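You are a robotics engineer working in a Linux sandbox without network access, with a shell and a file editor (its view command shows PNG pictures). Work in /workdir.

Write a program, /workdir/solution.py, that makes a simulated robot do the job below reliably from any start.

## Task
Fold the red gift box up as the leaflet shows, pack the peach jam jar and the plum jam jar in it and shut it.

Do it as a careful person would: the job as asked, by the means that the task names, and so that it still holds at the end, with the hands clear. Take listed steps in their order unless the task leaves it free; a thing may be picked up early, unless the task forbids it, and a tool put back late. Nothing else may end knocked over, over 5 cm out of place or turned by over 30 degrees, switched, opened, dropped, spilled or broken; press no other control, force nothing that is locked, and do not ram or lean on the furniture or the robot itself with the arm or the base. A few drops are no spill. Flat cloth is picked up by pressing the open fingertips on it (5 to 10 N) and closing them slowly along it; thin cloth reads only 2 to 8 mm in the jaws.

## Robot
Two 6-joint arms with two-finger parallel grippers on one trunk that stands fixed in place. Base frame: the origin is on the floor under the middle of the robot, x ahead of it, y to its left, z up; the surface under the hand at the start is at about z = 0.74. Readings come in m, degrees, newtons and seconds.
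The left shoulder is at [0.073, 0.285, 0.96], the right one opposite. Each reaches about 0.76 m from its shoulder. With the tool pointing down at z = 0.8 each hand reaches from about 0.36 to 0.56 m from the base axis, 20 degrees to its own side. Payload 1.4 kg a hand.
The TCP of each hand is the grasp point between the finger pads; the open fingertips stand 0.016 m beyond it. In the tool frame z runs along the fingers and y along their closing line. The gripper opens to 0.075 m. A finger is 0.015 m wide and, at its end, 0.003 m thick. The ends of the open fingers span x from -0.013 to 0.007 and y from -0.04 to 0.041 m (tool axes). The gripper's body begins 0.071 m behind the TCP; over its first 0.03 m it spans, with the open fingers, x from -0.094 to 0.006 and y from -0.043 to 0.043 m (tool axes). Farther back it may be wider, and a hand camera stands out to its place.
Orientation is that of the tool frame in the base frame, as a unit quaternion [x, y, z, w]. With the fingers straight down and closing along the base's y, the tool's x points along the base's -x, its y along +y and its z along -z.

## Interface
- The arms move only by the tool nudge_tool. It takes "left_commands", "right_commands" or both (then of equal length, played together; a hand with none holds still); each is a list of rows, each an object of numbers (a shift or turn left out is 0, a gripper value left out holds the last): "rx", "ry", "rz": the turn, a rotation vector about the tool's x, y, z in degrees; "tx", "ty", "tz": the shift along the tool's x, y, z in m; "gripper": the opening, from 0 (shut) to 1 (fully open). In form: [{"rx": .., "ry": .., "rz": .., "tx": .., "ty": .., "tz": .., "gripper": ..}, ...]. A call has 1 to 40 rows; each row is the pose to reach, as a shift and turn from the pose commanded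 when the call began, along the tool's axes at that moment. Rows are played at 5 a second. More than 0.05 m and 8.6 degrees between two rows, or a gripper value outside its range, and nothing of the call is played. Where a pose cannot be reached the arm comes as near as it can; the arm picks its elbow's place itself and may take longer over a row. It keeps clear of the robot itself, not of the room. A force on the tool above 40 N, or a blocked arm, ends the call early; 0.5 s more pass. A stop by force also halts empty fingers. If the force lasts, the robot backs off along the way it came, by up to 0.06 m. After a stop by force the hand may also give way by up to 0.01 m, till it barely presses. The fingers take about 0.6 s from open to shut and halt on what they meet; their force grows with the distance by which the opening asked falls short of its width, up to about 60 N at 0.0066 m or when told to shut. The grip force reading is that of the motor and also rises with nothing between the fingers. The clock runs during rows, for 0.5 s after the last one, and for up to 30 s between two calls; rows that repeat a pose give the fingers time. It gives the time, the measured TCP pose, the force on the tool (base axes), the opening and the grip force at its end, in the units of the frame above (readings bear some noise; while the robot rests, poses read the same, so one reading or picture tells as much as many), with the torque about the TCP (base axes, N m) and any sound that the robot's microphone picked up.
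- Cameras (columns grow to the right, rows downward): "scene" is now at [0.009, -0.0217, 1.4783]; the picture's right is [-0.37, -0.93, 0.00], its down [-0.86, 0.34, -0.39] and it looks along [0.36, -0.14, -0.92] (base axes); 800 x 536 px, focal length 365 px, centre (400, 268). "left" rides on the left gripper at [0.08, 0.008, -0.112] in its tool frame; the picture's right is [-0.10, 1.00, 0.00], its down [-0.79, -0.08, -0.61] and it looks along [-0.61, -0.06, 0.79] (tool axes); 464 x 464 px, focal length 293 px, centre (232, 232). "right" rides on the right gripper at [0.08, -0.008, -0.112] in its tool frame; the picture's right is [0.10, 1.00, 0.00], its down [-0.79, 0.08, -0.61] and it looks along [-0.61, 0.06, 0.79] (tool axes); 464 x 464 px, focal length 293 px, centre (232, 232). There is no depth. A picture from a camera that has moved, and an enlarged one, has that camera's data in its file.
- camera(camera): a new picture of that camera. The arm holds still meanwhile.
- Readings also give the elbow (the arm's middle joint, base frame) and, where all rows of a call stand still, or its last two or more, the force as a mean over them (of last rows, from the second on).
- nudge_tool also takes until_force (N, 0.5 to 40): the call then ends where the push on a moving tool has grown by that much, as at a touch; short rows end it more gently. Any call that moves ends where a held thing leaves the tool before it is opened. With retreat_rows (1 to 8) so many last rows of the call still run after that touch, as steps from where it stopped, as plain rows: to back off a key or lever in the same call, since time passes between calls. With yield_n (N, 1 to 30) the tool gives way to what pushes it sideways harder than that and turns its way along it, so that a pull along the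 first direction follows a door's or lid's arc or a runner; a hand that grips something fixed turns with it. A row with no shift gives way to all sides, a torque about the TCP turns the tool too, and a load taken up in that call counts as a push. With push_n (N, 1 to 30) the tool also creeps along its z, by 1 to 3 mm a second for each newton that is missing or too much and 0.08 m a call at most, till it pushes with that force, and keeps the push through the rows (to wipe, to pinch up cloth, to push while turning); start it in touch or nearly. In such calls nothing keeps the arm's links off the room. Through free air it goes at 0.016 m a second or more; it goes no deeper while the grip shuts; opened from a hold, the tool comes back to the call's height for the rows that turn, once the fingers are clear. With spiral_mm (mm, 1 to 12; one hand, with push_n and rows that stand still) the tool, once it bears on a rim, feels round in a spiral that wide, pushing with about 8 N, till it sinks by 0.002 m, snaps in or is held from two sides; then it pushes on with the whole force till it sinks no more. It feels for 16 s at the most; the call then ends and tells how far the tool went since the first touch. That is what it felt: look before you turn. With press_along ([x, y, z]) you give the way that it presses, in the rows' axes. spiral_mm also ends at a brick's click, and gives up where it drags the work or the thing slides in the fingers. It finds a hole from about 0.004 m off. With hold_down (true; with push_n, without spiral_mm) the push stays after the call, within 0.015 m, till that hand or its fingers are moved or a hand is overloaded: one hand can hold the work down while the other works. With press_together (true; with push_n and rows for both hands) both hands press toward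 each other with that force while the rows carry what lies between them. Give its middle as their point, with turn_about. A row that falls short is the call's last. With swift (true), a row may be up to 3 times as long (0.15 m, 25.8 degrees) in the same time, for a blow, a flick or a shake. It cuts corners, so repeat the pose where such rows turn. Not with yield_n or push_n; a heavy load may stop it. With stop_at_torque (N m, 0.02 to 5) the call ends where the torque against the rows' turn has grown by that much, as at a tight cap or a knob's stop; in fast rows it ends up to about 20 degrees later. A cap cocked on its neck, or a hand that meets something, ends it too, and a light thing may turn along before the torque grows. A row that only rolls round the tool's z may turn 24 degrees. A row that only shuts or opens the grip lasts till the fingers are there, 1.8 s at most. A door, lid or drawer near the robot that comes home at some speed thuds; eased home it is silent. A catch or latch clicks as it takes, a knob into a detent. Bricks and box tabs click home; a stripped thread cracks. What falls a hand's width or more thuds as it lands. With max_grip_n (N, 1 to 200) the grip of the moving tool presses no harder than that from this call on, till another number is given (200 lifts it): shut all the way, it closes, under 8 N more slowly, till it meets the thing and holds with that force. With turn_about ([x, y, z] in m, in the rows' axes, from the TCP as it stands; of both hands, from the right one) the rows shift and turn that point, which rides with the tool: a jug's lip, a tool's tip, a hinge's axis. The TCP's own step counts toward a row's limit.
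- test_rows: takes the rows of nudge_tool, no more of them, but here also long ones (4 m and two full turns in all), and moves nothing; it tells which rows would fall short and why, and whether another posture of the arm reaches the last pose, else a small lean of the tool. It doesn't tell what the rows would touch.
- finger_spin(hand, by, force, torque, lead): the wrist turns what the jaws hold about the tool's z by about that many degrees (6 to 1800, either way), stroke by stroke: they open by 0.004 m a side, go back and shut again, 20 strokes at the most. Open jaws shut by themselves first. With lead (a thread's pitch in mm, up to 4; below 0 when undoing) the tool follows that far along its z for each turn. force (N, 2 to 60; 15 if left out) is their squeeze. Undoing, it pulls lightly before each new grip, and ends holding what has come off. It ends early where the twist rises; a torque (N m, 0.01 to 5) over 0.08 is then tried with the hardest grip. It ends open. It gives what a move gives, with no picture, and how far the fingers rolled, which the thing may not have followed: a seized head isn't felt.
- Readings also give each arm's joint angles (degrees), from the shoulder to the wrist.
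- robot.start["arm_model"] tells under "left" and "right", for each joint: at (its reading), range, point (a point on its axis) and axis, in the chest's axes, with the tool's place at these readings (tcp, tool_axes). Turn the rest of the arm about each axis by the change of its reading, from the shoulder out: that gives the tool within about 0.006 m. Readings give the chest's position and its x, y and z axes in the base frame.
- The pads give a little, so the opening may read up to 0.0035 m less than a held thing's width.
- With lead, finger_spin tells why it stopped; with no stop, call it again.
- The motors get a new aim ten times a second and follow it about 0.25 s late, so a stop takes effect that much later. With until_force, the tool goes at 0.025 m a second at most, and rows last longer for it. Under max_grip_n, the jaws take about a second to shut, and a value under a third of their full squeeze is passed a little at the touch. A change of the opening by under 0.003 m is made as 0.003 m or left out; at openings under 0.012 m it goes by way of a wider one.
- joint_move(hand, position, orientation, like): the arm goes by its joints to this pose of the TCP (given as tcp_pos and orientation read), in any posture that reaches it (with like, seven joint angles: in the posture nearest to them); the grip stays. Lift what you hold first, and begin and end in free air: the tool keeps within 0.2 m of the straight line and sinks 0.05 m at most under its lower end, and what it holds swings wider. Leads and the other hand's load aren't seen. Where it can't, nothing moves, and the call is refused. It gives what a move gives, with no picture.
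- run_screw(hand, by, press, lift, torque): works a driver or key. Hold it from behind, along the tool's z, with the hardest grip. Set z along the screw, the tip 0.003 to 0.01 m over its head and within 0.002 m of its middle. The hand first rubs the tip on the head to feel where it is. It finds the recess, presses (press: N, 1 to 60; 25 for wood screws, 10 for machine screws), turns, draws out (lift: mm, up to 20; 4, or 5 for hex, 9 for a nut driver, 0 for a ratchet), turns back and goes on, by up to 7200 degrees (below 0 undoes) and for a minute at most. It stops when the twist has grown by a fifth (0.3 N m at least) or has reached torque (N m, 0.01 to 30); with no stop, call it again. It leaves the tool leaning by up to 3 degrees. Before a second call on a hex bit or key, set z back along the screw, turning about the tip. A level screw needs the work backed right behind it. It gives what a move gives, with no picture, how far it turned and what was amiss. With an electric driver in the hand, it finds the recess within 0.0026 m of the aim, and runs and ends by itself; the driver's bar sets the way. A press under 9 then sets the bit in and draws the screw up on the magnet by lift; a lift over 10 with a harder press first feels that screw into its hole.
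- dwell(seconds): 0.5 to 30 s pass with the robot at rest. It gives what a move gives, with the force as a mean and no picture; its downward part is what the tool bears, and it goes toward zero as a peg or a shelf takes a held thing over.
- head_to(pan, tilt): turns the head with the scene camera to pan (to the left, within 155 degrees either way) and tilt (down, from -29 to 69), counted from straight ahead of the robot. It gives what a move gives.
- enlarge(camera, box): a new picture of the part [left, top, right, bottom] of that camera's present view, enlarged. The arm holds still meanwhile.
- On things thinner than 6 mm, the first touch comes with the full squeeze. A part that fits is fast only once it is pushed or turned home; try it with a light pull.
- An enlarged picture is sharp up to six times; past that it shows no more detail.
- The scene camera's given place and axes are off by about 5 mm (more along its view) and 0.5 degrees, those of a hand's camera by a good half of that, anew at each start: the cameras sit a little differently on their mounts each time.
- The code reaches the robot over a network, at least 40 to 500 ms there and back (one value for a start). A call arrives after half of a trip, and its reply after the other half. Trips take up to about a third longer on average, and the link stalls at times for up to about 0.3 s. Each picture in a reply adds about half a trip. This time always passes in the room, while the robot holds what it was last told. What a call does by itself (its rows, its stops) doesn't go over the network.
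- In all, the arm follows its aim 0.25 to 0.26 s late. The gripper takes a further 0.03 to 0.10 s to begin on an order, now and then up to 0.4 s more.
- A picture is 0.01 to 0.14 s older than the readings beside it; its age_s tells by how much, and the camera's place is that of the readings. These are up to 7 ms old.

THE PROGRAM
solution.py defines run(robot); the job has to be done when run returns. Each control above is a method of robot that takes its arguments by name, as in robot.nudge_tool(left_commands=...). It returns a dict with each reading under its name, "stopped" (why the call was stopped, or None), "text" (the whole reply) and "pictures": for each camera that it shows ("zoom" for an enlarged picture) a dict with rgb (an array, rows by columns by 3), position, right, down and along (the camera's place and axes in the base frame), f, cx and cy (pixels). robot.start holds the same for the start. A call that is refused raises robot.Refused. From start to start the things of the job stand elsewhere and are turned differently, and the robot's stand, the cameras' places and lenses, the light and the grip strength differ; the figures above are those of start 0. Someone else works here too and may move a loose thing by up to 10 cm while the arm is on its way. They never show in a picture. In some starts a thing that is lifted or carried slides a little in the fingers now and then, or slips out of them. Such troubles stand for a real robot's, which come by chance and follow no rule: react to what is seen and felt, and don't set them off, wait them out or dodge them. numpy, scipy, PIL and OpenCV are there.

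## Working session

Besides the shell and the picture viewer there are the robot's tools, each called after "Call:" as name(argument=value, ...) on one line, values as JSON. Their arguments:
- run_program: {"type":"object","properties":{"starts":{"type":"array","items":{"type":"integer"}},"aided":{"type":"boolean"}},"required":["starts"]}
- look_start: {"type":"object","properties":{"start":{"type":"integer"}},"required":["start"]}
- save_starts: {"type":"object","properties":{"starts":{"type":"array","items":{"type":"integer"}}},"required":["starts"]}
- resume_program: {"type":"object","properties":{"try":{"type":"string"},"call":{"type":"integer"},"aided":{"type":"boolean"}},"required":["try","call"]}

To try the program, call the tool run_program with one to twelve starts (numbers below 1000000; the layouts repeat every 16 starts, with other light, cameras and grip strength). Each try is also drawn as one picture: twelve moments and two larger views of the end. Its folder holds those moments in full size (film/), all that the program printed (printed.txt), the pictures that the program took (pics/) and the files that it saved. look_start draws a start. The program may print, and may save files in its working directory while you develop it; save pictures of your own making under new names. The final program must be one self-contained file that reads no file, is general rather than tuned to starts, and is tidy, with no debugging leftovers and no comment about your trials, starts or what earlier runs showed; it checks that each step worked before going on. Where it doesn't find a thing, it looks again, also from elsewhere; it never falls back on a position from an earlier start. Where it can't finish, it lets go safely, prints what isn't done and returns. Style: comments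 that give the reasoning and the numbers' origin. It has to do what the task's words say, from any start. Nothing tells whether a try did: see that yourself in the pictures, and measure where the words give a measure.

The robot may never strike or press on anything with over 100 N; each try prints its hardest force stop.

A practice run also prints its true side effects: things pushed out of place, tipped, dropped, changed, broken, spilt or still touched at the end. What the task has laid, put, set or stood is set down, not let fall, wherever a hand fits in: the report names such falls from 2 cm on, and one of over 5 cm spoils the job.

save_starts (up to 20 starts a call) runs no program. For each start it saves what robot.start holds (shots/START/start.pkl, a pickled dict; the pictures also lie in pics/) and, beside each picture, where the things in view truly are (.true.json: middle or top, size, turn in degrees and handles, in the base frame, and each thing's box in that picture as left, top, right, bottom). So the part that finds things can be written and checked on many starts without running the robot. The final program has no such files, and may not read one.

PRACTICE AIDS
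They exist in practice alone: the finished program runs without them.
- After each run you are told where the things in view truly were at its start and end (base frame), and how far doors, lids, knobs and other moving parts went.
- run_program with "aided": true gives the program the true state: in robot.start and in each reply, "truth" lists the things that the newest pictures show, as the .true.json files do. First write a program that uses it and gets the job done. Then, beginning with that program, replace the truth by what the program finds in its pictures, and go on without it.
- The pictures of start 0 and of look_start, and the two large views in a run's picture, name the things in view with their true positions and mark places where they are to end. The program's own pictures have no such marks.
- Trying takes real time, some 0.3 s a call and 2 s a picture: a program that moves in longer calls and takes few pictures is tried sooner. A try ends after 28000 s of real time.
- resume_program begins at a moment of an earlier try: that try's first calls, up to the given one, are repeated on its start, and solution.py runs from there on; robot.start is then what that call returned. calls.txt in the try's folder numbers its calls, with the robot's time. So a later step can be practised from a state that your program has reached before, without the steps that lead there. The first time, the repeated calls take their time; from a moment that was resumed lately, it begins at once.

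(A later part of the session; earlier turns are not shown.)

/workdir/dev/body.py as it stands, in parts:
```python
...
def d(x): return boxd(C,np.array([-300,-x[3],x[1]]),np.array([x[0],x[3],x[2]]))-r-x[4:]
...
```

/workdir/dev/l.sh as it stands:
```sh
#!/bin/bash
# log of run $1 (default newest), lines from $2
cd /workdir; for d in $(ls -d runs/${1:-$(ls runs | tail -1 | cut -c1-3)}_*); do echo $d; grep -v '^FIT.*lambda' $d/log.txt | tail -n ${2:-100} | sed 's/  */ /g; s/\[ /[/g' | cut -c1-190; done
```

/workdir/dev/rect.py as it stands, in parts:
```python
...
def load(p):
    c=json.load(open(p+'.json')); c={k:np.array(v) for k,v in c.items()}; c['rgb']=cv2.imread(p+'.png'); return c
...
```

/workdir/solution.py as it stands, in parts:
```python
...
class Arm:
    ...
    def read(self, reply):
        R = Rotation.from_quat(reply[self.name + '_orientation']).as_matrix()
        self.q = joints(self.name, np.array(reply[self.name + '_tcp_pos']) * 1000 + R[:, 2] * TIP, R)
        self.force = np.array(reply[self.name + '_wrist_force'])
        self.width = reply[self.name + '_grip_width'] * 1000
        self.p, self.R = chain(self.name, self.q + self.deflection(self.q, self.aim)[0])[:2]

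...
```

Call:
run_program(starts=[0,1,4,6,9,12,15], aided=true)

```text
start 0: the program ran to its end; ended at 51 s after 36 calls; force stops 0; side effects: none; picture: runs/058_start0/film.png
truly, at the start (base frame, m): red gift box middle [0.279, -0.14, 0.741], turned -121.0 degrees; peach jam jar middle [0.415, 0.109, 0.761], turned -147.0 degrees; red gift box inside top [0.283, -0.142, 0.743], turned -121.0 degrees; plum jam jar middle [0.267, -0.421, 0.761], turned 124.0 degrees; red gift box left front ear middle [0.261, 0.004, 0.741], turned to -0.0 degrees (shut 90.0, open 0.0); red gift box left outer wall middle [0.344, -0.03, 0.741], turned to -0.0 degrees (shut 90.0, open 0.0); red gift box left wall top middle [0.363, 0.002, 0.741], turned to 0.0 degrees (shut 90.0, open 0.0); red gift box left inner wall middle [0.382, 0.033, 0.741], turned to 0.0 degrees (shut 90.0, open 0.0); red gift box right back ear middle [0.297, -0.285, 0.741], turned to 0.0 degrees (shut 90.0, open 0.0); red gift box front wall middle [0.202, -0.094, 0.741], turned to 0.0 degrees (shut 90.0, open 0.0); red gift box right wall top middle [0.195, -0.282, 0.741], turned to 0.0 degrees (shut 90.0, open 0.0); red gift box right outer wall middle [0.214, -0.25, 0.741], turned to -0.0 degrees (shut 90.0, open 0.0); red gift box right inner wall middle [0.177, -0.314, 0.741], turned to 0.0 degrees (shut 90.0, open 0.0); red gift box left back ear middle [0.415, -0.087, 0.741], turned to 0.0 degrees (shut 90.0, open 0.0); red gift box right lid wing middle [0.379, -0.324, 0.741], turned to 0.0 degrees (shut 90.0, open 0.0); red gift box right front ear middle [0.144, -0.194, 0.741], turned to -0.0 degrees (shut 90.0, open 0.0)
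truly, at the end (base frame, m): red gift box middle [0.279, -0.14, 0.741], turned -121.0 degrees; peach jam jar middle [0.415, 0.109, 0.761], turned -147.0 degrees; red gift box inside top [0.283, -0.142, 0.743], turned -121.0 degrees; plum jam jar middle [0.267, -0.421, 0.761], turned 124.0 degrees; red gift box front wall middle [0.202, -0.094, 0.741], turned to 0.0 degrees (shut 90.0, open 0.0); red gift box left front ear middle [0.261, 0.004, 0.741], turned to -0.0 degrees (shut 90.0, open 0.0); red gift box right outer wall middle [0.214, -0.25, 0.741], turned to -0.0 degrees (shut 90.0, open 0.0); red gift box left outer wall middle [0.344, -0.03, 0.741], turned to -0.0 degrees (shut 90.0, open 0.0); red gift box right wall top middle [0.195, -0.282, 0.741], turned to 0.0 degrees (shut 90.0, open 0.0); red gift box left wall top middle [0.363, 0.002, 0.741], turned to 0.0 degrees (shut 90.0, open 0.0); red gift box right lid wing middle [0.379, -0.324, 0.741], turned to 0.0 degrees (shut 90.0, open 0.0); red gift box right inner wall middle [0.177, -0.314, 0.741], turned to 0.0 degrees (shut 90.0, open 0.0); red gift box right back ear middle [0.297, -0.285, 0.741], turned to 0.0 degrees (shut 90.0, open 0.0); red gift box back wall middle [0.357, -0.186, 0.741], turned to -0.0 degrees (shut 90.0, open 0.0); red gift box left inner wall middle [0.382, 0.033, 0.741], turned to 0.0 degrees (shut 90.0, open 0.0); red gift box left back ear middle [0.415, -0.087, 0.741], turned to 0.0 degrees (shut 90.0, open 0.0)
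truly, parts that move: red gift box left front ear turns from 90 (shut) to 0 (open) degrees: -0 at the start, -0 to -0 on the way, -0 at the end; red gift box left outer wall turns from 90 (shut) to 0 (open) degrees: -0 at the start, -0 to -0 on the way, -0 at the end; red gift box left wall top turns from 90 (shut) to 0 (open) degrees: 0 at the start, 0 to 0 on the way, 0 at the end; red gift box left inner wall turns from 90 (shut) to 0 (open) degrees: 0 at the start, 0 to 0 on the way, 0 at the end; red gift box right back ear turns from 90 (shut) to 0 (open) degrees: 0 at the start, 0 to 0 on the way, 0 at the end; red gift box front wall turns from 90 (shut) to 0 (open) degrees: 0 at the start, 0 to 0 on the way, 0 at the end; red gift box right wall top turns from 90 (shut) to 0 (open) degrees: 0 at the start, 0 to 0 on the way, 0 at the end; red gift box right outer wall turns from 90 (shut) to 0 (open) degrees: -0 at the start, -0 to -0 on the way, -0 at the end

start 1: the program ran to its end; ended at 104 s after 83 calls; force stops 0; side effects: none; picture: runs/058_start1/film.png
truly, at the start (base frame, m): red gift box middle [0.523, -0.17, 0.741], turned 17.0 degrees; peach jam jar middle [0.41, 0.271, 0.761], turned -102.0 degrees; red gift box inside top [0.522, -0.166, 0.743], turned 17.0 degrees; plum jam jar middle [0.542, -0.447, 0.761], turned -83.0 degrees; red gift box left front ear middle [0.439, -0.289, 0.741], turned to -0.0 degrees (shut 90.0, open 0.0); red gift box tuck flap middle [0.446, 0.083, 0.741], turned to -0.0 degrees (shut 90.0, open 0.0); red gift box left inner wall middle [0.33, -0.229, 0.741], turned to 0.0 degrees (shut 90.0, open 0.0); red gift box left wall top middle [0.365, -0.218, 0.741], turned to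 0.0 degrees (shut 90.0, open 0.0); red gift box left outer wall middle [0.401, -0.207, 0.741], turned to -0.0 degrees (shut 90.0, open 0.0)
truly, at the end (base frame, m): red gift box middle [0.523, -0.17, 0.741], turned 17.0 degrees; peach jam jar middle [0.41, 0.271, 0.761], turned -102.0 degrees; red gift box inside top [0.522, -0.166, 0.743], turned 17.0 degrees; plum jam jar middle [0.542, -0.447, 0.761], turned -83.0 degrees; red gift box left front ear middle [0.439, -0.289, 0.741], turned to -0.0 degrees (shut 90.0, open 0.0); red gift box left inner wall middle [0.33, -0.229, 0.741], turned to 0.0 degrees (shut 90.0, open 0.0); red gift box left wall top middle [0.365, -0.218, 0.741], turned to 0.0 degrees (shut 90.0, open 0.0); red gift box left outer wall middle [0.401, -0.207, 0.741], turned to -0.0 degrees (shut 90.0, open 0.0); red gift box front wall middle [0.549, -0.256, 0.741], turned to 0.0 degrees (shut 90.0, open 0.0); red gift box left back ear middle [0.387, -0.118, 0.741], turned to 0.0 degrees (shut 90.0, open 0.0)
truly, parts that move: red gift box left front ear turns from 90 (shut) to 0 (open) degrees: -0 at the start, -0 to -0 on the way, -0 at the end; red gift box tuck flap turns from 90 (shut) to 0 (open) degrees: -0 at the start, -0 to -0 on the way, -0 at the end; red gift box left inner wall turns from 90 (shut) to 0 (open) degrees: 0 at the start, 0 to 0 on the way, 0 at the end; red gift box left wall top turns from 90 (shut) to 0 (open) degrees: 0 at the start, 0 to 0 on the way, 0 at the end; red gift box left outer wall turns from 90 (shut) to 0 (open) degrees: -0 at the start, -0 to -0 on the way, -0 at the end; red gift box front wall turns from 90 (shut) to 0 (open) degrees: 0 at the start, 0 to 0 on the way, 0 at the end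; red gift box left back ear turns from 90 (shut) to 0 (open) degrees: 0 at the start, 0 to 0 on the way, 0 at the end; red gift box lid turns from 90 (shut) to 0 (open) degrees: -0 at the start, -0 to -0 on the way, -0 at the end

start 4: the program ran to its end; ended at 54 s after 40 calls; force stops 0; side effects: none; picture: runs/058_start4/film.png
truly, at the start (base frame, m): red gift box middle [0.453, 0.066, 0.741], turned -12.0 degrees; peach jam jar middle [0.511, 0.417, 0.761], turned 83.0 degrees; red gift box inside top [0.454, 0.07, 0.743], turned -12.0 degrees; plum jam jar middle [0.439, -0.266, 0.761], turned 17.0 degrees; red gift box left back ear middle [0.359, 0.177, 0.741], turned to 0.0 degrees (shut 90.0, open 0.0); red gift box left lid wing middle [0.385, 0.264, 0.741], turned to 0.0 degrees (shut 90.0, open 0.0); red gift box left front ear middle [0.322, 0.002, 0.741], turned to -0.0 degrees (shut 90.0, open 0.0); red gift box left outer wall middle [0.328, 0.092, 0.741], turned to -0.0 degrees (shut 90.0, open 0.0); red gift box left wall top middle [0.292, 0.1, 0.741], turned to 0.0 degrees (shut 90.0, open 0.0); red gift box left inner wall middle [0.256, 0.108, 0.741], turned to 0.0 degrees (shut 90.0, open 0.0); red gift box back wall middle [0.472, 0.155, 0.741], turned to -0.0 degrees (shut 90.0, open 0.0); red gift box front wall middle [0.435, -0.022, 0.741], turned to 0.0 degrees (shut 90.0, open 0.0); red gift box lid middle [0.49, 0.242, 0.741], turned to -0.0 degrees (shut 90.0, open 0.0); red gift box tuck flap middle [0.508, 0.325, 0.741], turned to -0.0 degrees (shut 90.0, open 0.0); red gift box right front ear middle [0.547, -0.045, 0.741], turned to -0.0 degrees (shut 90.0, open 0.0); red gift box right lid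 wing middle [0.595, 0.219, 0.741], turned to 0.0 degrees (shut 90.0, open 0.0)
truly, at the end (base frame, m): red gift box middle [0.453, 0.066, 0.741], turned -12.0 degrees; peach jam jar middle [0.511, 0.417, 0.761], turned 83.0 degrees; red gift box inside top [0.454, 0.07, 0.743], turned -12.0 degrees; plum jam jar middle [0.439, -0.266, 0.761], turned 17.0 degrees; red gift box left back ear middle [0.359, 0.177, 0.741], turned to 0.0 degrees (shut 90.0, open 0.0); red gift box left inner wall middle [0.256, 0.108, 0.741], turned to 0.0 degrees (shut 90.0, open 0.0); red gift box left lid wing middle [0.385, 0.264, 0.741], turned to 0.0 degrees (shut 90.0, open 0.0); red gift box left wall top middle [0.292, 0.1, 0.741], turned to 0.0 degrees (shut 90.0, open 0.0); red gift box left outer wall middle [0.328, 0.092, 0.741], turned to -0.0 degrees (shut 90.0, open 0.0); red gift box back wall middle [0.472, 0.155, 0.741], turned to -0.0 degrees (shut 90.0, open 0.0); red gift box lid middle [0.49, 0.242, 0.741], turned to -0.0 degrees (shut 90.0, open 0.0); red gift box left front ear middle [0.322, 0.002, 0.741], turned to -0.0 degrees (shut 90.0, open 0.0); red gift box tuck flap middle [0.508, 0.325, 0.741], turned to -0.0 degrees (shut 90.0, open 0.0); red gift box front wall middle [0.435, -0.022, 0.741], turned to 0.0 degrees (shut 90.0, open 0.0); red gift box right lid wing middle [0.595, 0.219, 0.741], turned to 0.0 degrees (shut 90.0, open 0.0); red gift box right back ear middle [0.584, 0.129, 0.741], turned to 0.0 degrees (shut 90.0, open 0.0)
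truly, parts that move: red gift box left back ear turns from 90 (shut) to 0 (open) degrees: 0 at the start, 0 to 0 on the way, 0 at the end; red gift box left lid wing turns from 90 (shut) to 0 (open) degrees: 0 at the start, 0 to 0 on the way, 0 at the end; red gift box left front ear turns from 90 (shut) to 0 (open) degrees: -0 at the start, -0 to -0 on the way, -0 at the end; red gift box left outer wall turns from 90 (shut) to 0 (open) degrees: -0 at the start, -0 to -0 on the way, -0 at the end; red gift box left wall top turns from 90 (shut) to 0 (open) degrees: 0 at the start, 0 to 0 on the way, 0 at the end; red gift box left inner wall turns from 90 (shut) to 0 (open) degrees: 0 at the start, 0 to 0 on the way, 0 at the end; red gift box back wall turns from 90 (shut) to 0 (open) degrees: -0 at the start, -0 to -0 on the way, -0 at the end; red gift box front wall turns from 90 (shut) to 0 (open) degrees: 0 at the start, 0 to 0 on the way, 0 at the end

start 6: the program ran to its end; ended at 122 s after 83 calls; force stops 0; side effects: none; picture: runs/058_start6/film.png
truly, at the start (base frame, m): red gift box middle [0.369, 0.094, 0.741], turned -157.0 degrees; peach jam jar middle [0.314, 0.37, 0.761], turned 165.0 degrees; red gift box inside top [0.371, 0.09, 0.743], turned -157.0 degrees; plum jam jar middle [0.344, -0.392, 0.761], turned 4.0 degrees; red gift box front wall middle [0.334, 0.177, 0.741], turned to 0.0 degrees (shut 90.0, open 0.0); red gift box left front ear middle [0.44, 0.221, 0.741], turned to -0.0 degrees (shut 90.0, open 0.0); red gift box right front ear middle [0.228, 0.131, 0.741], turned to -0.0 degrees (shut 90.0, open 0.0); red gift box left outer wall middle [0.486, 0.144, 0.741], turned to -0.0 degrees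 (shut 90.0, open 0.0); red gift box right outer wall middle [0.252, 0.044, 0.741], turned to -0.0 degrees (shut 90.0, open 0.0); red gift box left wall top middle [0.521, 0.159, 0.741], turned to 0.0 degrees (shut 90.0, open 0.0); red gift box right wall top middle [0.217, 0.029, 0.741], turned to 0.0 degrees (shut 90.0, open 0.0); red gift box back wall middle [0.405, 0.011, 0.741], turned to -0.0 degrees (shut 90.0, open 0.0); red gift box left inner wall middle [0.554, 0.173, 0.741], turned to 0.0 degrees (shut 90.0, open 0.0); red gift box left back ear middle [0.51, 0.057, 0.741], turned to 0.0 degrees (shut 90.0, open 0.0); red gift box right inner wall middle [0.184, 0.015, 0.741], turned to 0.0 degrees (shut 90.0, open 0.0); red gift box right back ear middle [0.298, -0.033, 0.741], turned to 0.0 degrees (shut 90.0, open 0.0)
truly, at the end (base frame, m): red gift box middle [0.369, 0.094, 0.741], turned -157.0 degrees; peach jam jar middle [0.314, 0.37, 0.761], turned 165.0 degrees; red gift box inside top [0.371, 0.09, 0.743], turned -157.0 degrees; plum jam jar middle [0.344, -0.392, 0.761], turned 4.0 degrees; red gift box front wall middle [0.334, 0.177, 0.741], turned to 0.0 degrees (shut 90.0, open 0.0); red gift box left front ear middle [0.44, 0.221, 0.741], turned to -0.0 degrees (shut 90.0, open 0.0); red gift box right front ear middle [0.228, 0.131, 0.741], turned to -0.0 degrees (shut 90.0, open 0.0); red gift box right lid wing middle [0.341, -0.113, 0.741], turned to 0.0 degrees (shut 90.0, open 0.0); red gift box tuck flap middle [0.473, -0.15, 0.741], turned to -0.0 degrees (shut 90.0, open 0.0); red gift box left outer wall middle [0.486, 0.144, 0.741], turned to -0.0 degrees (shut 90.0, open 0.0)
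truly, parts that move: red gift box front wall turns from 90 (shut) to 0 (open) degrees: 0 at the start, 0 to 0 on the way, 0 at the end; red gift box left front ear turns from 90 (shut) to 0 (open) degrees: -0 at the start, -0 to -0 on the way, -0 at the end; red gift box right front ear turns from 90 (shut) to 0 (open) degrees: -0 at the start, -0 to -0 on the way, -0 at the end; red gift box left outer wall turns from 90 (shut) to 0 (open) degrees: -0 at the start, -0 to -0 on the way, -0 at the end; red gift box right outer wall turns from 90 (shut) to 0 (open) degrees: -0 at the start, -0 to -0 on the way, -0 at the end; red gift box left wall top turns from 90 (shut) to 0 (open) degrees: 0 at the start, 0 to 0 on the way, 0 at the end; red gift box right wall top turns from 90 (shut) to 0 (open) degrees: 0 at the start, 0 to 0 on the way, 0 at the end; red gift box back wall turns from 90 (shut) to 0 (open) degrees: -0 at the start, -0 to -0 on the way, -0 at the end

start 9: the program ran to its end; ended at 33 s after 24 calls; force stops 0; side effects: none; picture: runs/058_start9/film.png
truly, at the start (base frame, m): red gift box middle [0.267, 0.016, 0.741], turned -110.0 degrees; peach jam jar middle [0.463, 0.341, 0.761], turned -59.0 degrees; red gift box inside top [0.271, 0.015, 0.743], turned -110.0 degrees; plum jam jar middle [0.272, -0.27, 0.761], turned -60.0 degrees; red gift box left wall top middle [0.324, 0.171, 0.741], turned to 0.0 degrees (shut 90.0, open 0.0); red gift box left inner wall middle [0.337, 0.205, 0.741], turned to 0.0 degrees (shut 90.0, open 0.0); red gift box left outer wall middle [0.311, 0.136, 0.741], turned to -0.0 degrees (shut 90.0, open 0.0); red gift box left back ear middle [0.391, 0.093, 0.741], turned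 to 0.0 degrees (shut 90.0, open 0.0); red gift box left front ear middle [0.223, 0.155, 0.741], turned to -0.0 degrees (shut 90.0, open 0.0); red gift box left lid wing middle [0.473, 0.055, 0.741], turned to 0.0 degrees (shut 90.0, open 0.0); red gift box right outer wall middle [0.223, -0.104, 0.741], turned to -0.0 degrees (shut 90.0, open 0.0); red gift box right back ear middle [0.311, -0.123, 0.741], turned to 0.0 degrees (shut 90.0, open 0.0); red gift box right wall top middle [0.211, -0.139, 0.741], turned to 0.0 degrees (shut 90.0, open 0.0); red gift box back wall middle [0.352, -0.015, 0.741], turned to -0.0 degrees (shut 90.0, open 0.0); red gift box right inner wall middle [0.198, -0.173, 0.741], turned to 0.0 degrees (shut 90.0, open 0.0); red gift box right front ear middle [0.144, -0.061, 0.741], turned to -0.0 degrees (shut 90.0, open 0.0)
truly, at the end (base frame, m): red gift box middle [0.267, 0.016, 0.741], turned -110.0 degrees; peach jam jar middle [0.463, 0.341, 0.761], turned -59.0 degrees; red gift box inside top [0.271, 0.015, 0.743], turned -110.0 degrees; plum jam jar middle [0.272, -0.27, 0.761], turned -60.0 degrees; red gift box left front ear middle [0.223, 0.155, 0.741], turned to -0.0 degrees (shut 90.0, open 0.0); red gift box front wall middle [0.183, 0.047, 0.741], turned to 0.0 degrees (shut 90.0, open 0.0); red gift box left outer wall middle [0.311, 0.136, 0.741], turned to -0.0 degrees (shut 90.0, open 0.0); red gift box left wall top middle [0.324, 0.171, 0.741], turned to 0.0 degrees (shut 90.0, open 0.0); red gift box left inner wall middle [0.337, 0.205, 0.741], turned to 0.0 degrees (shut 90.0, open 0.0); red gift box left back ear middle [0.391, 0.093, 0.741], turned to 0.0 degrees (shut 90.0, open 0.0); red gift box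 back wall middle [0.352, -0.015, 0.741], turned to -0.0 degrees (shut 90.0, open 0.0); red gift box right outer wall middle [0.223, -0.104, 0.741], turned to -0.0 degrees (shut 90.0, open 0.0); red gift box right wall top middle [0.211, -0.139, 0.741], turned to 0.0 degrees (shut 90.0, open 0.0); red gift box right back ear middle [0.311, -0.123, 0.741], turned to 0.0 degrees (shut 90.0, open 0.0); red gift box left lid wing middle [0.473, 0.055, 0.741], turned to 0.0 degrees (shut 90.0, open 0.0); red gift box lid middle [0.436, -0.046, 0.741], turned to -0.0 degrees (shut 90.0, open 0.0)
truly, parts that move: red gift box left wall top turns from 90 (shut) to 0 (open) degrees: 0 at the start, 0 to 0 on the way, 0 at the end; red gift box left inner wall turns from 90 (shut) to 0 (open) degrees: 0 at the start, 0 to 0 on the way, 0 at the end; red gift box left outer wall turns from 90 (shut) to 0 (open) degrees: -0 at the start, -0 to -0 on the way, -0 at the end; red gift box left back ear turns from 90 (shut) to 0 (open) degrees: 0 at the start, 0 to 0 on the way, 0 at the end; red gift box left front ear turns from 90 (shut) to 0 (open) degrees: -0 at the start, -0 to -0 on the way, -0 at the end; red gift box left lid wing turns from 90 (shut) to 0 (open) degrees: 0 at the start, 0 to 0 on the way, 0 at the end; red gift box right outer wall turns from 90 (shut) to 0 (open) degrees: -0 at the start, -0 to -0 on the way, -0 at the end; red gift box right back ear turns from 90 (shut) to 0 (open) degrees: 0 at the start, 0 to 0 on the way, 0 at the end

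start 12: the program ran to its end; ended at 135 s after 83 calls; force stops 0; side effects: none; picture: runs/058_start12/film.png
truly, at the start (base frame, m): red gift box middle [0.42, -0.073, 0.741], turned -27.0 degrees; peach jam jar middle [0.351, 0.188, 0.761], turned -70.0 degrees; red gift box inside top [0.421, -0.069, 0.743], turned -27.0 degrees; plum jam jar middle [0.456, -0.318, 0.761], turned 88.0 degrees; red gift box left back ear middle [0.357, 0.059, 0.741], turned to 0.0 degrees (shut 90.0, open 0.0); red gift box left wall top middle [0.272, 0.002, 0.741], turned to -0.0 degrees (shut 90.0, open 0.0); red gift box left outer wall middle [0.306, -0.015, 0.741], turned to -0.0 degrees (shut 90.0, open 0.0); red gift box left inner wall middle [0.239, 0.018, 0.741], turned to -0.0 degrees (shut 90.0, open 0.0); red gift box left lid wing middle [0.404, 0.136, 0.741], turned to 0.0 degrees (shut 90.0, open 0.0); red gift box back wall middle [0.46, 0.008, 0.741], turned to -0.0 degrees (shut 90.0, open 0.0); red gift box lid middle [0.5, 0.088, 0.741], turned to -0.0 degrees (shut 90.0, open 0.0); red gift box left front ear middle [0.277, -0.1, 0.741], turned to -0.0 degrees (shut 90.0, open 0.0); red gift box front wall middle [0.379, -0.153, 0.741], turned to 0.0 degrees (shut 90.0, open 0.0); red gift box tuck flap middle [0.538, 0.164, 0.741], turned to -0.0 degrees (shut 90.0, open 0.0); red gift box right back ear middle [0.562, -0.045, 0.741], turned to 0.0 degrees (shut 90.0, open 0.0); red gift box right lid wing middle [0.596, 0.04, 0.741], turned to 0.0 degrees (shut 90.0, open 0.0)
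truly, at the end (base frame, m): red gift box middle [0.42, -0.073, 0.741], turned -27.0 degrees; peach jam jar middle [0.351, 0.188, 0.761], turned -70.0 degrees; red gift box inside top [0.421, -0.069, 0.743], turned -27.0 degrees; plum jam jar middle [0.456, -0.318, 0.761], turned 88.0 degrees; red gift box front wall middle [0.379, -0.153, 0.741], turned to 0.0 degrees (shut 90.0, open 0.0); red gift box right front ear middle [0.482, -0.204, 0.741], turned to -0.0 degrees (shut 90.0, open 0.0); red gift box left lid wing middle [0.404, 0.136, 0.741], turned to 0.0 degrees (shut 90.0, open 0.0); red gift box left front ear middle [0.277, -0.1, 0.741], turned to -0.0 degrees (shut 90.0, open 0.0)
truly, parts that move: red gift box left back ear turns from 90 (shut) to 0 (open) degrees: 0 at the start, 0 to 0 on the way, 0 at the end; red gift box left wall top turns from 90 (shut) to 0 (open) degrees: -0 at the start, -0 to -0 on the way, -0 at the end; red gift box left outer wall turns from 90 (shut) to 0 (open) degrees: -0 at the start, -0 to -0 on the way, -0 at the end; red gift box left inner wall turns from 90 (shut) to 0 (open) degrees: -0 at the start, -0 to -0 on the way, -0 at the end; red gift box left lid wing turns from 90 (shut) to 0 (open) degrees: 0 at the start, 0 to 0 on the way, 0 at the end; red gift box back wall turns from 90 (shut) to 0 (open) degrees: -0 at the start, -0 to -0 on the way, -0 at the end; red gift box lid turns from 90 (shut) to 0 (open) degrees: -0 at the start, -0 to -0 on the way, -0 at the end; red gift box left front ear turns from 90 (shut) to 0 (open) degrees: -0 at the start, -0 to -0 on the way, -0 at the end

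start 15: the program ran to its end; ended at 4 s after 2 calls; force stops 0; side effects: none; picture: runs/058_start15/film.png
truly, at the start (base frame, m): red gift box middle [0.385, -0.063, 0.741], turned -7.0 degrees; peach jam jar middle [0.396, 0.323, 0.761], turned -144.0 degrees; red gift box inside top [0.385, -0.059, 0.743], turned -7.0 degrees; plum jam jar middle [0.282, -0.354, 0.761], turned -50.0 degrees; red gift box left back ear middle [0.281, 0.039, 0.741], turned to 0.0 degrees (shut 90.0, open 0.0); red gift box left lid wing middle [0.3, 0.128, 0.741], turned to 0.0 degrees (shut 90.0, open 0.0); red gift box left outer wall middle [0.258, -0.048, 0.741], turned to -0.0 degrees (shut 90.0, open 0.0); red gift box left wall top middle [0.221, -0.043, 0.741], turned to -0.0 degrees (shut 90.0, open 0.0); red gift box left front ear middle [0.26, -0.138, 0.741], turned to -0.0 degrees (shut 90.0, open 0.0); red gift box left inner wall middle [0.184, -0.039, 0.741], turned to -0.0 degrees (shut 90.0, open 0.0); red gift box back wall middle [0.395, 0.027, 0.741], turned to -0.0 degrees (shut 90.0, open 0.0); red gift box front wall middle [0.374, -0.152, 0.741], turned to 0.0 degrees (shut 90.0, open 0.0); red gift box lid middle [0.406, 0.115, 0.741], turned to -0.0 degrees (shut 90.0, open 0.0); red gift box tuck flap middle [0.416, 0.2, 0.741], turned to -0.0 degrees (shut 90.0, open 0.0); red gift box right front ear middle [0.488, -0.165, 0.741], turned to -0.0 degrees (shut 90.0, open 0.0); red gift box right back ear middle [0.509, 0.012, 0.741], turned to 0.0 degrees (shut 90.0, open 0.0)
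truly, at the end (base frame, m): red gift box middle [0.385, -0.063, 0.741], turned -7.0 degrees; peach jam jar middle [0.396, 0.323, 0.761], turned -144.0 degrees; red gift box inside top [0.385, -0.059, 0.743], turned -7.0 degrees; plum jam jar middle [0.282, -0.354, 0.761], turned -50.0 degrees; red gift box left front ear middle [0.26, -0.138, 0.741], turned to -0.0 degrees (shut 90.0, open 0.0); red gift box front wall middle [0.374, -0.152, 0.741], turned to 0.0 degrees (shut 90.0, open 0.0); red gift box left outer wall middle [0.258, -0.048, 0.741], turned to -0.0 degrees (shut 90.0, open 0.0); red gift box left wall top middle [0.221, -0.043, 0.741], turned to -0.0 degrees (shut 90.0, open 0.0); red gift box left inner wall middle [0.184, -0.039, 0.741], turned to -0.0 degrees (shut 90.0, open 0.0); red gift box left back ear middle [0.281, 0.039, 0.741], turned to 0.0 degrees (shut 90.0, open 0.0); red gift box right front ear middle [0.488, -0.165, 0.741], turned to -0.0 degrees (shut 90.0, open 0.0); red gift box back wall middle [0.395, 0.027, 0.741], turned to -0.0 degrees (shut 90.0, open 0.0); red gift box right outer wall middle [0.511, -0.078, 0.741], turned to -0.0 degrees (shut 90.0, open 0.0); red gift box tuck flap middle [0.416, 0.2, 0.741], turned to -0.0 degrees (shut 90.0, open 0.0); red gift box right wall top middle [0.548, -0.083, 0.741], turned to 0.0 degrees (shut 90.0, open 0.0); red gift box right back ear middle [0.509, 0.012, 0.741], turned to 0.0 degrees (shut 90.0, open 0.0)
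truly, parts that move: red gift box left back ear turns from 90 (shut) to 0 (open) degrees: 0 at the start, 0 to 0 on the way, 0 at the end; red gift box left lid wing turns from 90 (shut) to 0 (open) degrees: 0 at the start, 0 to 0 on the way, 0 at the end; red gift box left outer wall turns from 90 (shut) to 0 (open) degrees: -0 at the start, -0 to -0 on the way, -0 at the end; red gift box left wall top turns from 90 (shut) to 0 (open) degrees: -0 at the start, -0 to -0 on the way, -0 at the end; red gift box left front ear turns from 90 (shut) to 0 (open) degrees: -0 at the start, -0 to -0 on the way, -0 at the end; red gift box left inner wall turns from 90 (shut) to 0 (open) degrees: -0 at the start, -0 to -0 on the way, -0 at the end; red gift box back wall turns from 90 (shut) to 0 (open) degrees: -0 at the start, -0 to -0 on the way, -0 at the end; red gift box front wall turns from 90 (shut) to 0 (open) degrees: 0 at the start, 0 to 0 on the way, 0 at the end
```

```bash
cd /workdir && dev/l.sh 058 3; ls -la runs/058*/data.pkl; cat runs/058_start15/calls.txt
```

```text
runs/058_start0
left [85. 2. 119. 41. 121. 50.] [154. -14. 906.]
 TEXT ["left hand out of reach, approached as far as the arm can: row 3 (row 3: the arm would meet the robot's body; short by 0.034 m and 6.0 degrees)"]
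ERROR Failed('the arm fell short') [('run', 557), ('main', 1167), ('travel', 474), ('<lambda>', 474), ('go', 459), ('move', 444), ('note', 456)]
runs/058_start1
right [-2. 7. 123. 17. 56. -90.] [478. -247. 901.]
right [-1. 16. 109. 33. 50. -103.] [489. -222. 901.]
right [8. -50. 161. 22. 57. -70.] [288. -201. 915.]
runs/058_start12
right [52. 1. 134. 21. 102. 102.] [275. -16. 858.]
right [37. 19. 123. 23. 85. 92.] [316. -27. 812.]
right [75. 24. 95. 59. 143. 110.] [281. 48. 918.]
runs/058_start15
ERROR Unfit('joint limit') [('run', 557), ('main', 1138), ('begin', 528), ('park', 479), ('travel', 474)]
runs/058_start4
left [31. 48. 63. 76. 84. 114.] [418. 13. 857.]
 TEXT ["left hand out of reach, approached as far as the arm can: row 18 (row 18: the arm would meet the robot's body; short by 0.017 m and 8.0 degrees)"]
ERROR Failed('the arm fell short') [('run', 557), ('main', 1167), ('travel', 474), ('<lambda>', 474), ('go', 459), ('move', 444), ('note', 456)]
runs/058_start6
right [54. 48. 63. 72. 85. -0.] [290. 38. 849.]
right [25. 50. 66. 54. 74. 47.] [461. -22. 835.]
right [31. 36. 89. 39. 66. 56.] [389. 25. 860.]
runs/058_start9
left [50. -16. 141. 13. 101. -23.] [302. 91. 908.]
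 TEXT ["left hand out of reach, approached as far as the arm can: row 5 (row 5: the arm would meet the robot's body; short by 0.009 m and 1.0 degrees)"]
ERROR Failed('the arm fell short') [('run', 557), ('main', 1167), ('travel', 474), ('<lambda>', 474), ('go', 459), ('move', 444), ('note', 456)]
-rw-r--r-- 1 agent agent 13416040 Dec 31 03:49 runs/058_start1/data.pkl
-rw-r--r-- 1 agent agent 13286975 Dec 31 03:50 runs/058_start12/data.pkl
-rw-r--r-- 1 agent agent 12643297 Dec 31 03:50 runs/058_start6/data.pkl
1 4.0 s nudge_tool
2 4.2 s camera
```

```bash
cd /workdir && cat dev/body.py; cat > /tmp/a.py <<'E'
import sys,pickle,json,os,numpy as np
np.set_printoptions(precision=0,suppress=True,linewidth=200)
src=open('/workdir/solution.py').read(); os.chdir('/tmp'); G={}; exec(compile(src,'/workdir/solution.py','exec'),G); G['DRY']=True
for N,row in (('0',3),('4',18),('9',5)):
    os.environ['ST']=N
    st=pickle.load(open(f'/workdir/shots/{N}/start.pkl','rb')); st['truth']=list({t['name']:t for f in('scene','left','right') for t in json.load(open(f'/workdir/shots/{N}/pics/000_{f}.true.json'))['things']}.values())
    k=sum('nudge' in l for l in open(f'/workdir/runs/058_start{N}/calls.txt')); calls=[]
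    class R:
        start=st
        def nudge_tool(s,**kw): pass
    G['Bot'].note=lambda s,r,moved=():calls.append(moved)
    G['run'](R())
    for n,rows in calls[k-1].items():
        for j in range(row-3,min(row+2,len(rows))):
            c,r=G['shape'](n,*rows[j][2],0); d=np.hypot(np.maximum(c[:,0]-158,0),np.maximum(c[:,2]-888,0))-.85*r; i=d[:-9].argmin()
            print(N,n,j+1,rows[j][2],'tip',rows[j][0].p,'ball',i,c[i],r[i],d[i].round(),'cam',c[57],'wrist',c[58],c[60])
for i in range(16):
    st=pickle.load(open(f'/workdir/shots/{i}/start.pkl','rb')); print(i,st['left_joint angles'],st['right_joint angles'],st['left_tcp_pos'],st['right_tcp_pos'])
print(st['arm_model']['left'])
E
python3 /tmp/a.py
```

```text
import pickle,re,os,sys
os.chdir('/tmp'); exec(open('/workdir/dev/lib2.py').read())
D=pickle.load(open('/workdir/runs/032_start2/data.pkl','rb'))
rows=[]
for npre,W,t in D:
    m=re.search(r'\(row (\d+): ([^;]*); short by ([\d.]+) m',t)
    if not m:
        if 'every' not in t: print(t[:100])
        else: rows.append((0,Pose(*W[-1])))
        continue
    i=int(m[1])-1-npre
    if i<1 or 'body' not in m[2]: continue
    p,R=W[i]; rows.append((1,Pose(p+X*min(10,float(m[3])*1000),R)))
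print(len(rows),sum(r[0] for r in rows))
pickle.dump([(a,w.p,w.R) for a,w in rows],open('/workdir/dev/body.pkl','wb'))
def boxd(c,lo,hi):
    d=np.maximum(lo-c,c-hi); return np.linalg.norm(np.maximum(d,0),axis=-1)+np.minimum(d.max(-1),0)
from scipy.optimize import least_squares
C=np.array([balls('right',w)[0] for a,w in rows]); r=balls('right',rows[0][1])[1]; hit=np.array([a for a,w in rows])==1
keep=np.r_[0:17,len(r)-1]; C=C[:,keep]; r=r[keep]
def d(x): return boxd(C,np.array([-300,-x[3],x[1]]),np.array([x[0],x[3],x[2]]))-r-x[4:]
def f(x): m=d(x).min(1); return np.r_[np.where(hit,m,np.minimum(m,0)),x[4:]*.1]
s=least_squares(f,np.r_[140,850,920,450,r*0],loss='soft_l1',f_scale=3); print(s.x)
m=d(s.x); print(np.sort(m.min(1)[hit]).round(0)); print(np.sort(m.min(1)[~hit]).round(0)); print(np.bincount(m.argmin(1)[hit]))
0 left 1 [ 86.6   5.9 114.9  38.9 120.2  52.7] tip [144.  -44.7 907.4] ball 1 [137.6 -45.1 905.4] 1.6 16.0 cam [  82.8  -79.8 1104.4] wrist [  77.3   12.3 1149. ] [  71.5  108.6 1178.4]
0 left 2 [ 88.9   9.3 111.7  36.5 121.3  57.6] tip [131.7 -74.6 908. ] ball 0 [126.8 -72.5 905.8] 1.6 16.0 cam [  67.4  -97.3 1104.8] wrist [  65.7   -3.5 1145.9] [  63.9   92.9 1175.7]
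0 left 3 [ 91.3  12.7 108.5  34.1 122.4  62.5] tip [ 117.3 -103.8  908.4] ball 0 [ 112.3 -102.1  906. ] 1.6 17.0 cam [  50.6 -113.8 1104.2] wrist [  52.8  -18.6 1141.8] [  55.    77.7 1172.1]
4 left 16 [ -4.2 -31.  139.6  42.2  61.5  14. ] tip [274.  221.  940.6] ball 55 [ 136.7  253.9 1013.4] 24.0 105.0 cam [ 292.6  316.9 1135. ] wrist [ 194.9  309.8 1165. ] [  94.6  302.5 1173.5]
4 left 17 [ -6.3 -36.  144.5  40.1  60.2   7.8] tip [265.7 228.7 930.8] ball 55 [124.9 266.8 992.7] 24.0 84.0 cam [ 274.   323.7 1126.8] wrist [ 175.6  312.8 1152.9] [  75.6  301.7 1161.2]
4 left 18 [ -8.5 -40.9 149.3  38.   58.9   1.7] tip [258.8 235.8 919.9] ball 55 [115.7 279.1 971. ] 24.0 63.0 cam [ 256.3  329.4 1117. ] wrist [ 157.4  314.6 1139.2] [  58.   299.7 1147.3]
9 left 3 [ 60.2 -30.1 142.8  31.  104.7 -11.8] tip [231.6 115.4 923.4] ball 55 [143.7 231.7 980.3] 24.0 72.0 cam [ 178.1   93.7 1132. ] wrist [ 128.   181.3 1149.4] [  78.4  267.8 1165. ]
9 left 4 [ 63.7 -34.8 143.4  36.9 106.6  -7.2] tip [211.6 127.8 926.7] ball 1 [207.7 127.  926.4] 1.6 61.0 cam [ 157.8  102.  1135.1] wrist [ 113.4  191.9 1155.7] [  68.9  282.1 1164.1]
9 left 5 [ 67.2 -39.6 144.   42.8 108.5  -2.5] tip [193.7 142.  929.1] ball 1 [189.1 141.5 928.7] 1.6 50.0 cam [ 138.9  112.2 1136.8] wrist [ 100.3  204.1 1160.6] [  61.2  297.1 1161.7]
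9 left 6 [ 70.7 -44.3 144.6  48.7 110.4   2.1] tip [178.2 157.6 930.5] ball 1 [173.  157.4 930. ] 1.6 43.0 cam [ 121.5  124.2 1137.2] wrist [  88.8  217.5 1164.1] [  55.6  312.6 1158. ]
9 left 7 [ 74.2 -49.  145.3  54.6 112.2   6.7] tip [165.2 174.2 930.8] ball 1 [159.4 174.4 930.3] 1.6 41.0 cam [ 105.8  137.7 1136.2] wrist [  79.2  231.9 1166.2] [  52.   328.2 1153. ]
0 [50.1, 29.2, 0.0, 68.1, 82.4, 90.1, 49.9] [-0.6, -7.6, 0.0, 107.5, 80.2, 89.8, -0.7] [0.2735, -0.0071, 0.9784] [0.2522, -0.302, 0.9982]
1 [-20.1, 6.2, 0.0, 104.6, 69.0, 90.8, -20.0] [-49.7, 23.4, 0.0, 82.3, 74.0, 90.5, -49.6] [0.2969, 0.4051, 0.9513] [0.2592, -0.5898, 0.9539]
2 [-27.0, 5.0, 0.0, 95.8, 78.9, 90.6, -26.9] [14.3, 10.9, 0.0, 94.4, 74.6, 89.8, 14.4] [0.2793, 0.4357, 0.9956] [0.328, -0.2195, 0.9722]
3 [26.3, 7.8, 0.0, 93.9, 78.3, 89.8, 26.5] [35.0, 22.8, 0.0, 83.5, 73.9, 89.8, 34.9] [0.2913, 0.163, 0.9903] [0.3216, -0.0852, 0.9521]
4 [16.6, 14.2, 0.0, 94.8, 71.0, 90.2, 16.6] [32.5, 18.3, 0.0, 89.5, 72.1, 90.2, 32.3] [0.338, 0.2048, 0.9523] [0.3156, -0.1102, 0.9524]
5 [35.6, 24.2, 0.0, 81.7, 74.2, 90.2, 35.7] [-38.3, 4.2, 0.0, 96.7, 78.8, 90.6, -38.3] [0.325, 0.0796, 0.9512] [0.2445, -0.4828, 0.9958]
6 [14.4, 11.2, 0.0, 98.7, 70.1, 89.6, 14.3] [-28.0, 24.9, 0.0, 80.6, 74.1, 90.7, -27.9] [0.3278, 0.2189, 0.9521] [0.3547, -0.4827, 0.9515]
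7 [46.9, 22.6, 0.0, 83.5, 73.7, 90.1, 46.8] [2.3, 10.0, 0.0, 99.8, 69.9, 89.8, 2.4] [0.2719, 0.0271, 0.9531] [0.3332, -0.2864, 0.9528]
8 [30.4, 14.6, 0.0, 94.2, 71.1, 90.2, 30.3] [30.0, 14.3, 0.0, 94.7, 71.0, 89.8, 30.1] [0.308, 0.1295, 0.9526] [0.3068, -0.1317, 0.9524]
9 [20.9, 20.5, 0.0, 86.9, 72.8, 89.7, 20.8] [42.1, 13.2, 0.0, 83.4, 83.3, 89.7, 42.1] [0.3553, 0.1698, 0.9514] [0.2612, -0.0775, 1.0082]
10 [13.2, 9.2, 0.0, 94.0, 76.1, 89.6, 13.3] [-25.3, 5.0, 0.0, 97.1, 77.4, 90.7, -25.2] [0.3247, 0.2263, 0.9824] [0.2835, -0.4286, 0.9897]
11 [14.9, 11.8, 0.0, 89.2, 79.0, 89.6, 14.9] [31.2, 16.1, 0.0, 92.7, 71.2, 89.7, 31.1] [0.3306, 0.215, 0.9908] [0.3103, -0.1207, 0.9515]
12 [35.7, 24.0, 0.0, 81.6, 74.5, 89.8, 35.5] [-44.3, 23.7, 0.0, 82.0, 73.9, 90.7, -44.2] [0.3235, 0.0781, 0.9529] [0.2864, -0.5665, 0.9533]
13 [19.6, 18.9, 0.0, 89.5, 72.6, 89.9, 19.6] [-27.4, 25.0, 0.0, 80.8, 73.8, 90.6, -27.4] [0.3482, 0.1814, 0.9498] [0.3572, -0.479, 0.9501]
14 [15.0, 12.1, 0.0, 97.5, 70.4, 89.4, 15.0] [-26.2, 25.2, 0.0, 80.4, 74.0, 90.6, -26.1] [0.3305, 0.2137, 0.9523] [0.3615, -0.4718, 0.9505]
15 [43.8, 16.6, 0.0, 81.5, 81.7, 89.7, 43.7] [27.6, 10.4, 0.0, 83.6, 86.1, 89.7, 27.5] [0.266, 0.0592, 0.9975] [0.2955, -0.1534, 1.0222]
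{'at': [43.81, 16.58, 0.0, 81.53, 81.74, 89.75, 43.65], 'range': [[-148.0, 173.0], [-88.0, 118.0], [0.0, 0.0], [2.0, 175.0], [-88.0, 88.0], [2.0, 178.0], [-118.0, 118.0]], 'point': [[0.06, 0.3, -0.0409], [0.0744, 0.2861, 0.0], [0.0744, 0.2861, 0.0], [0.1288, 0.234, 0.253], [0.3099, 0.0602, 0.2779], [0.3386, 0.0328, 0.204], [0.31, 0.0599, 0.1686]], 'axis': [[0.0, 0.0, -1.0], [0.6923, 0.7216, 0.0], [0.0, 0.0, 0.0], [0.6923, 0.7216, 0.0], [0.6923, 0.7216, 0.0], [0.7216, -0.6923, 0.0026], [0.0011, 0.005, 1.0]], 'slides': [False, False, False, False, False, False, False], 'tcp': [0.2659, 0.0594, 0.0376], 'tool_axes': [[-1.0, 0.0028, 0.0011], [0.0028, 1.0, -0.005], [-0.0011, -0.005, -1.0]]}
```

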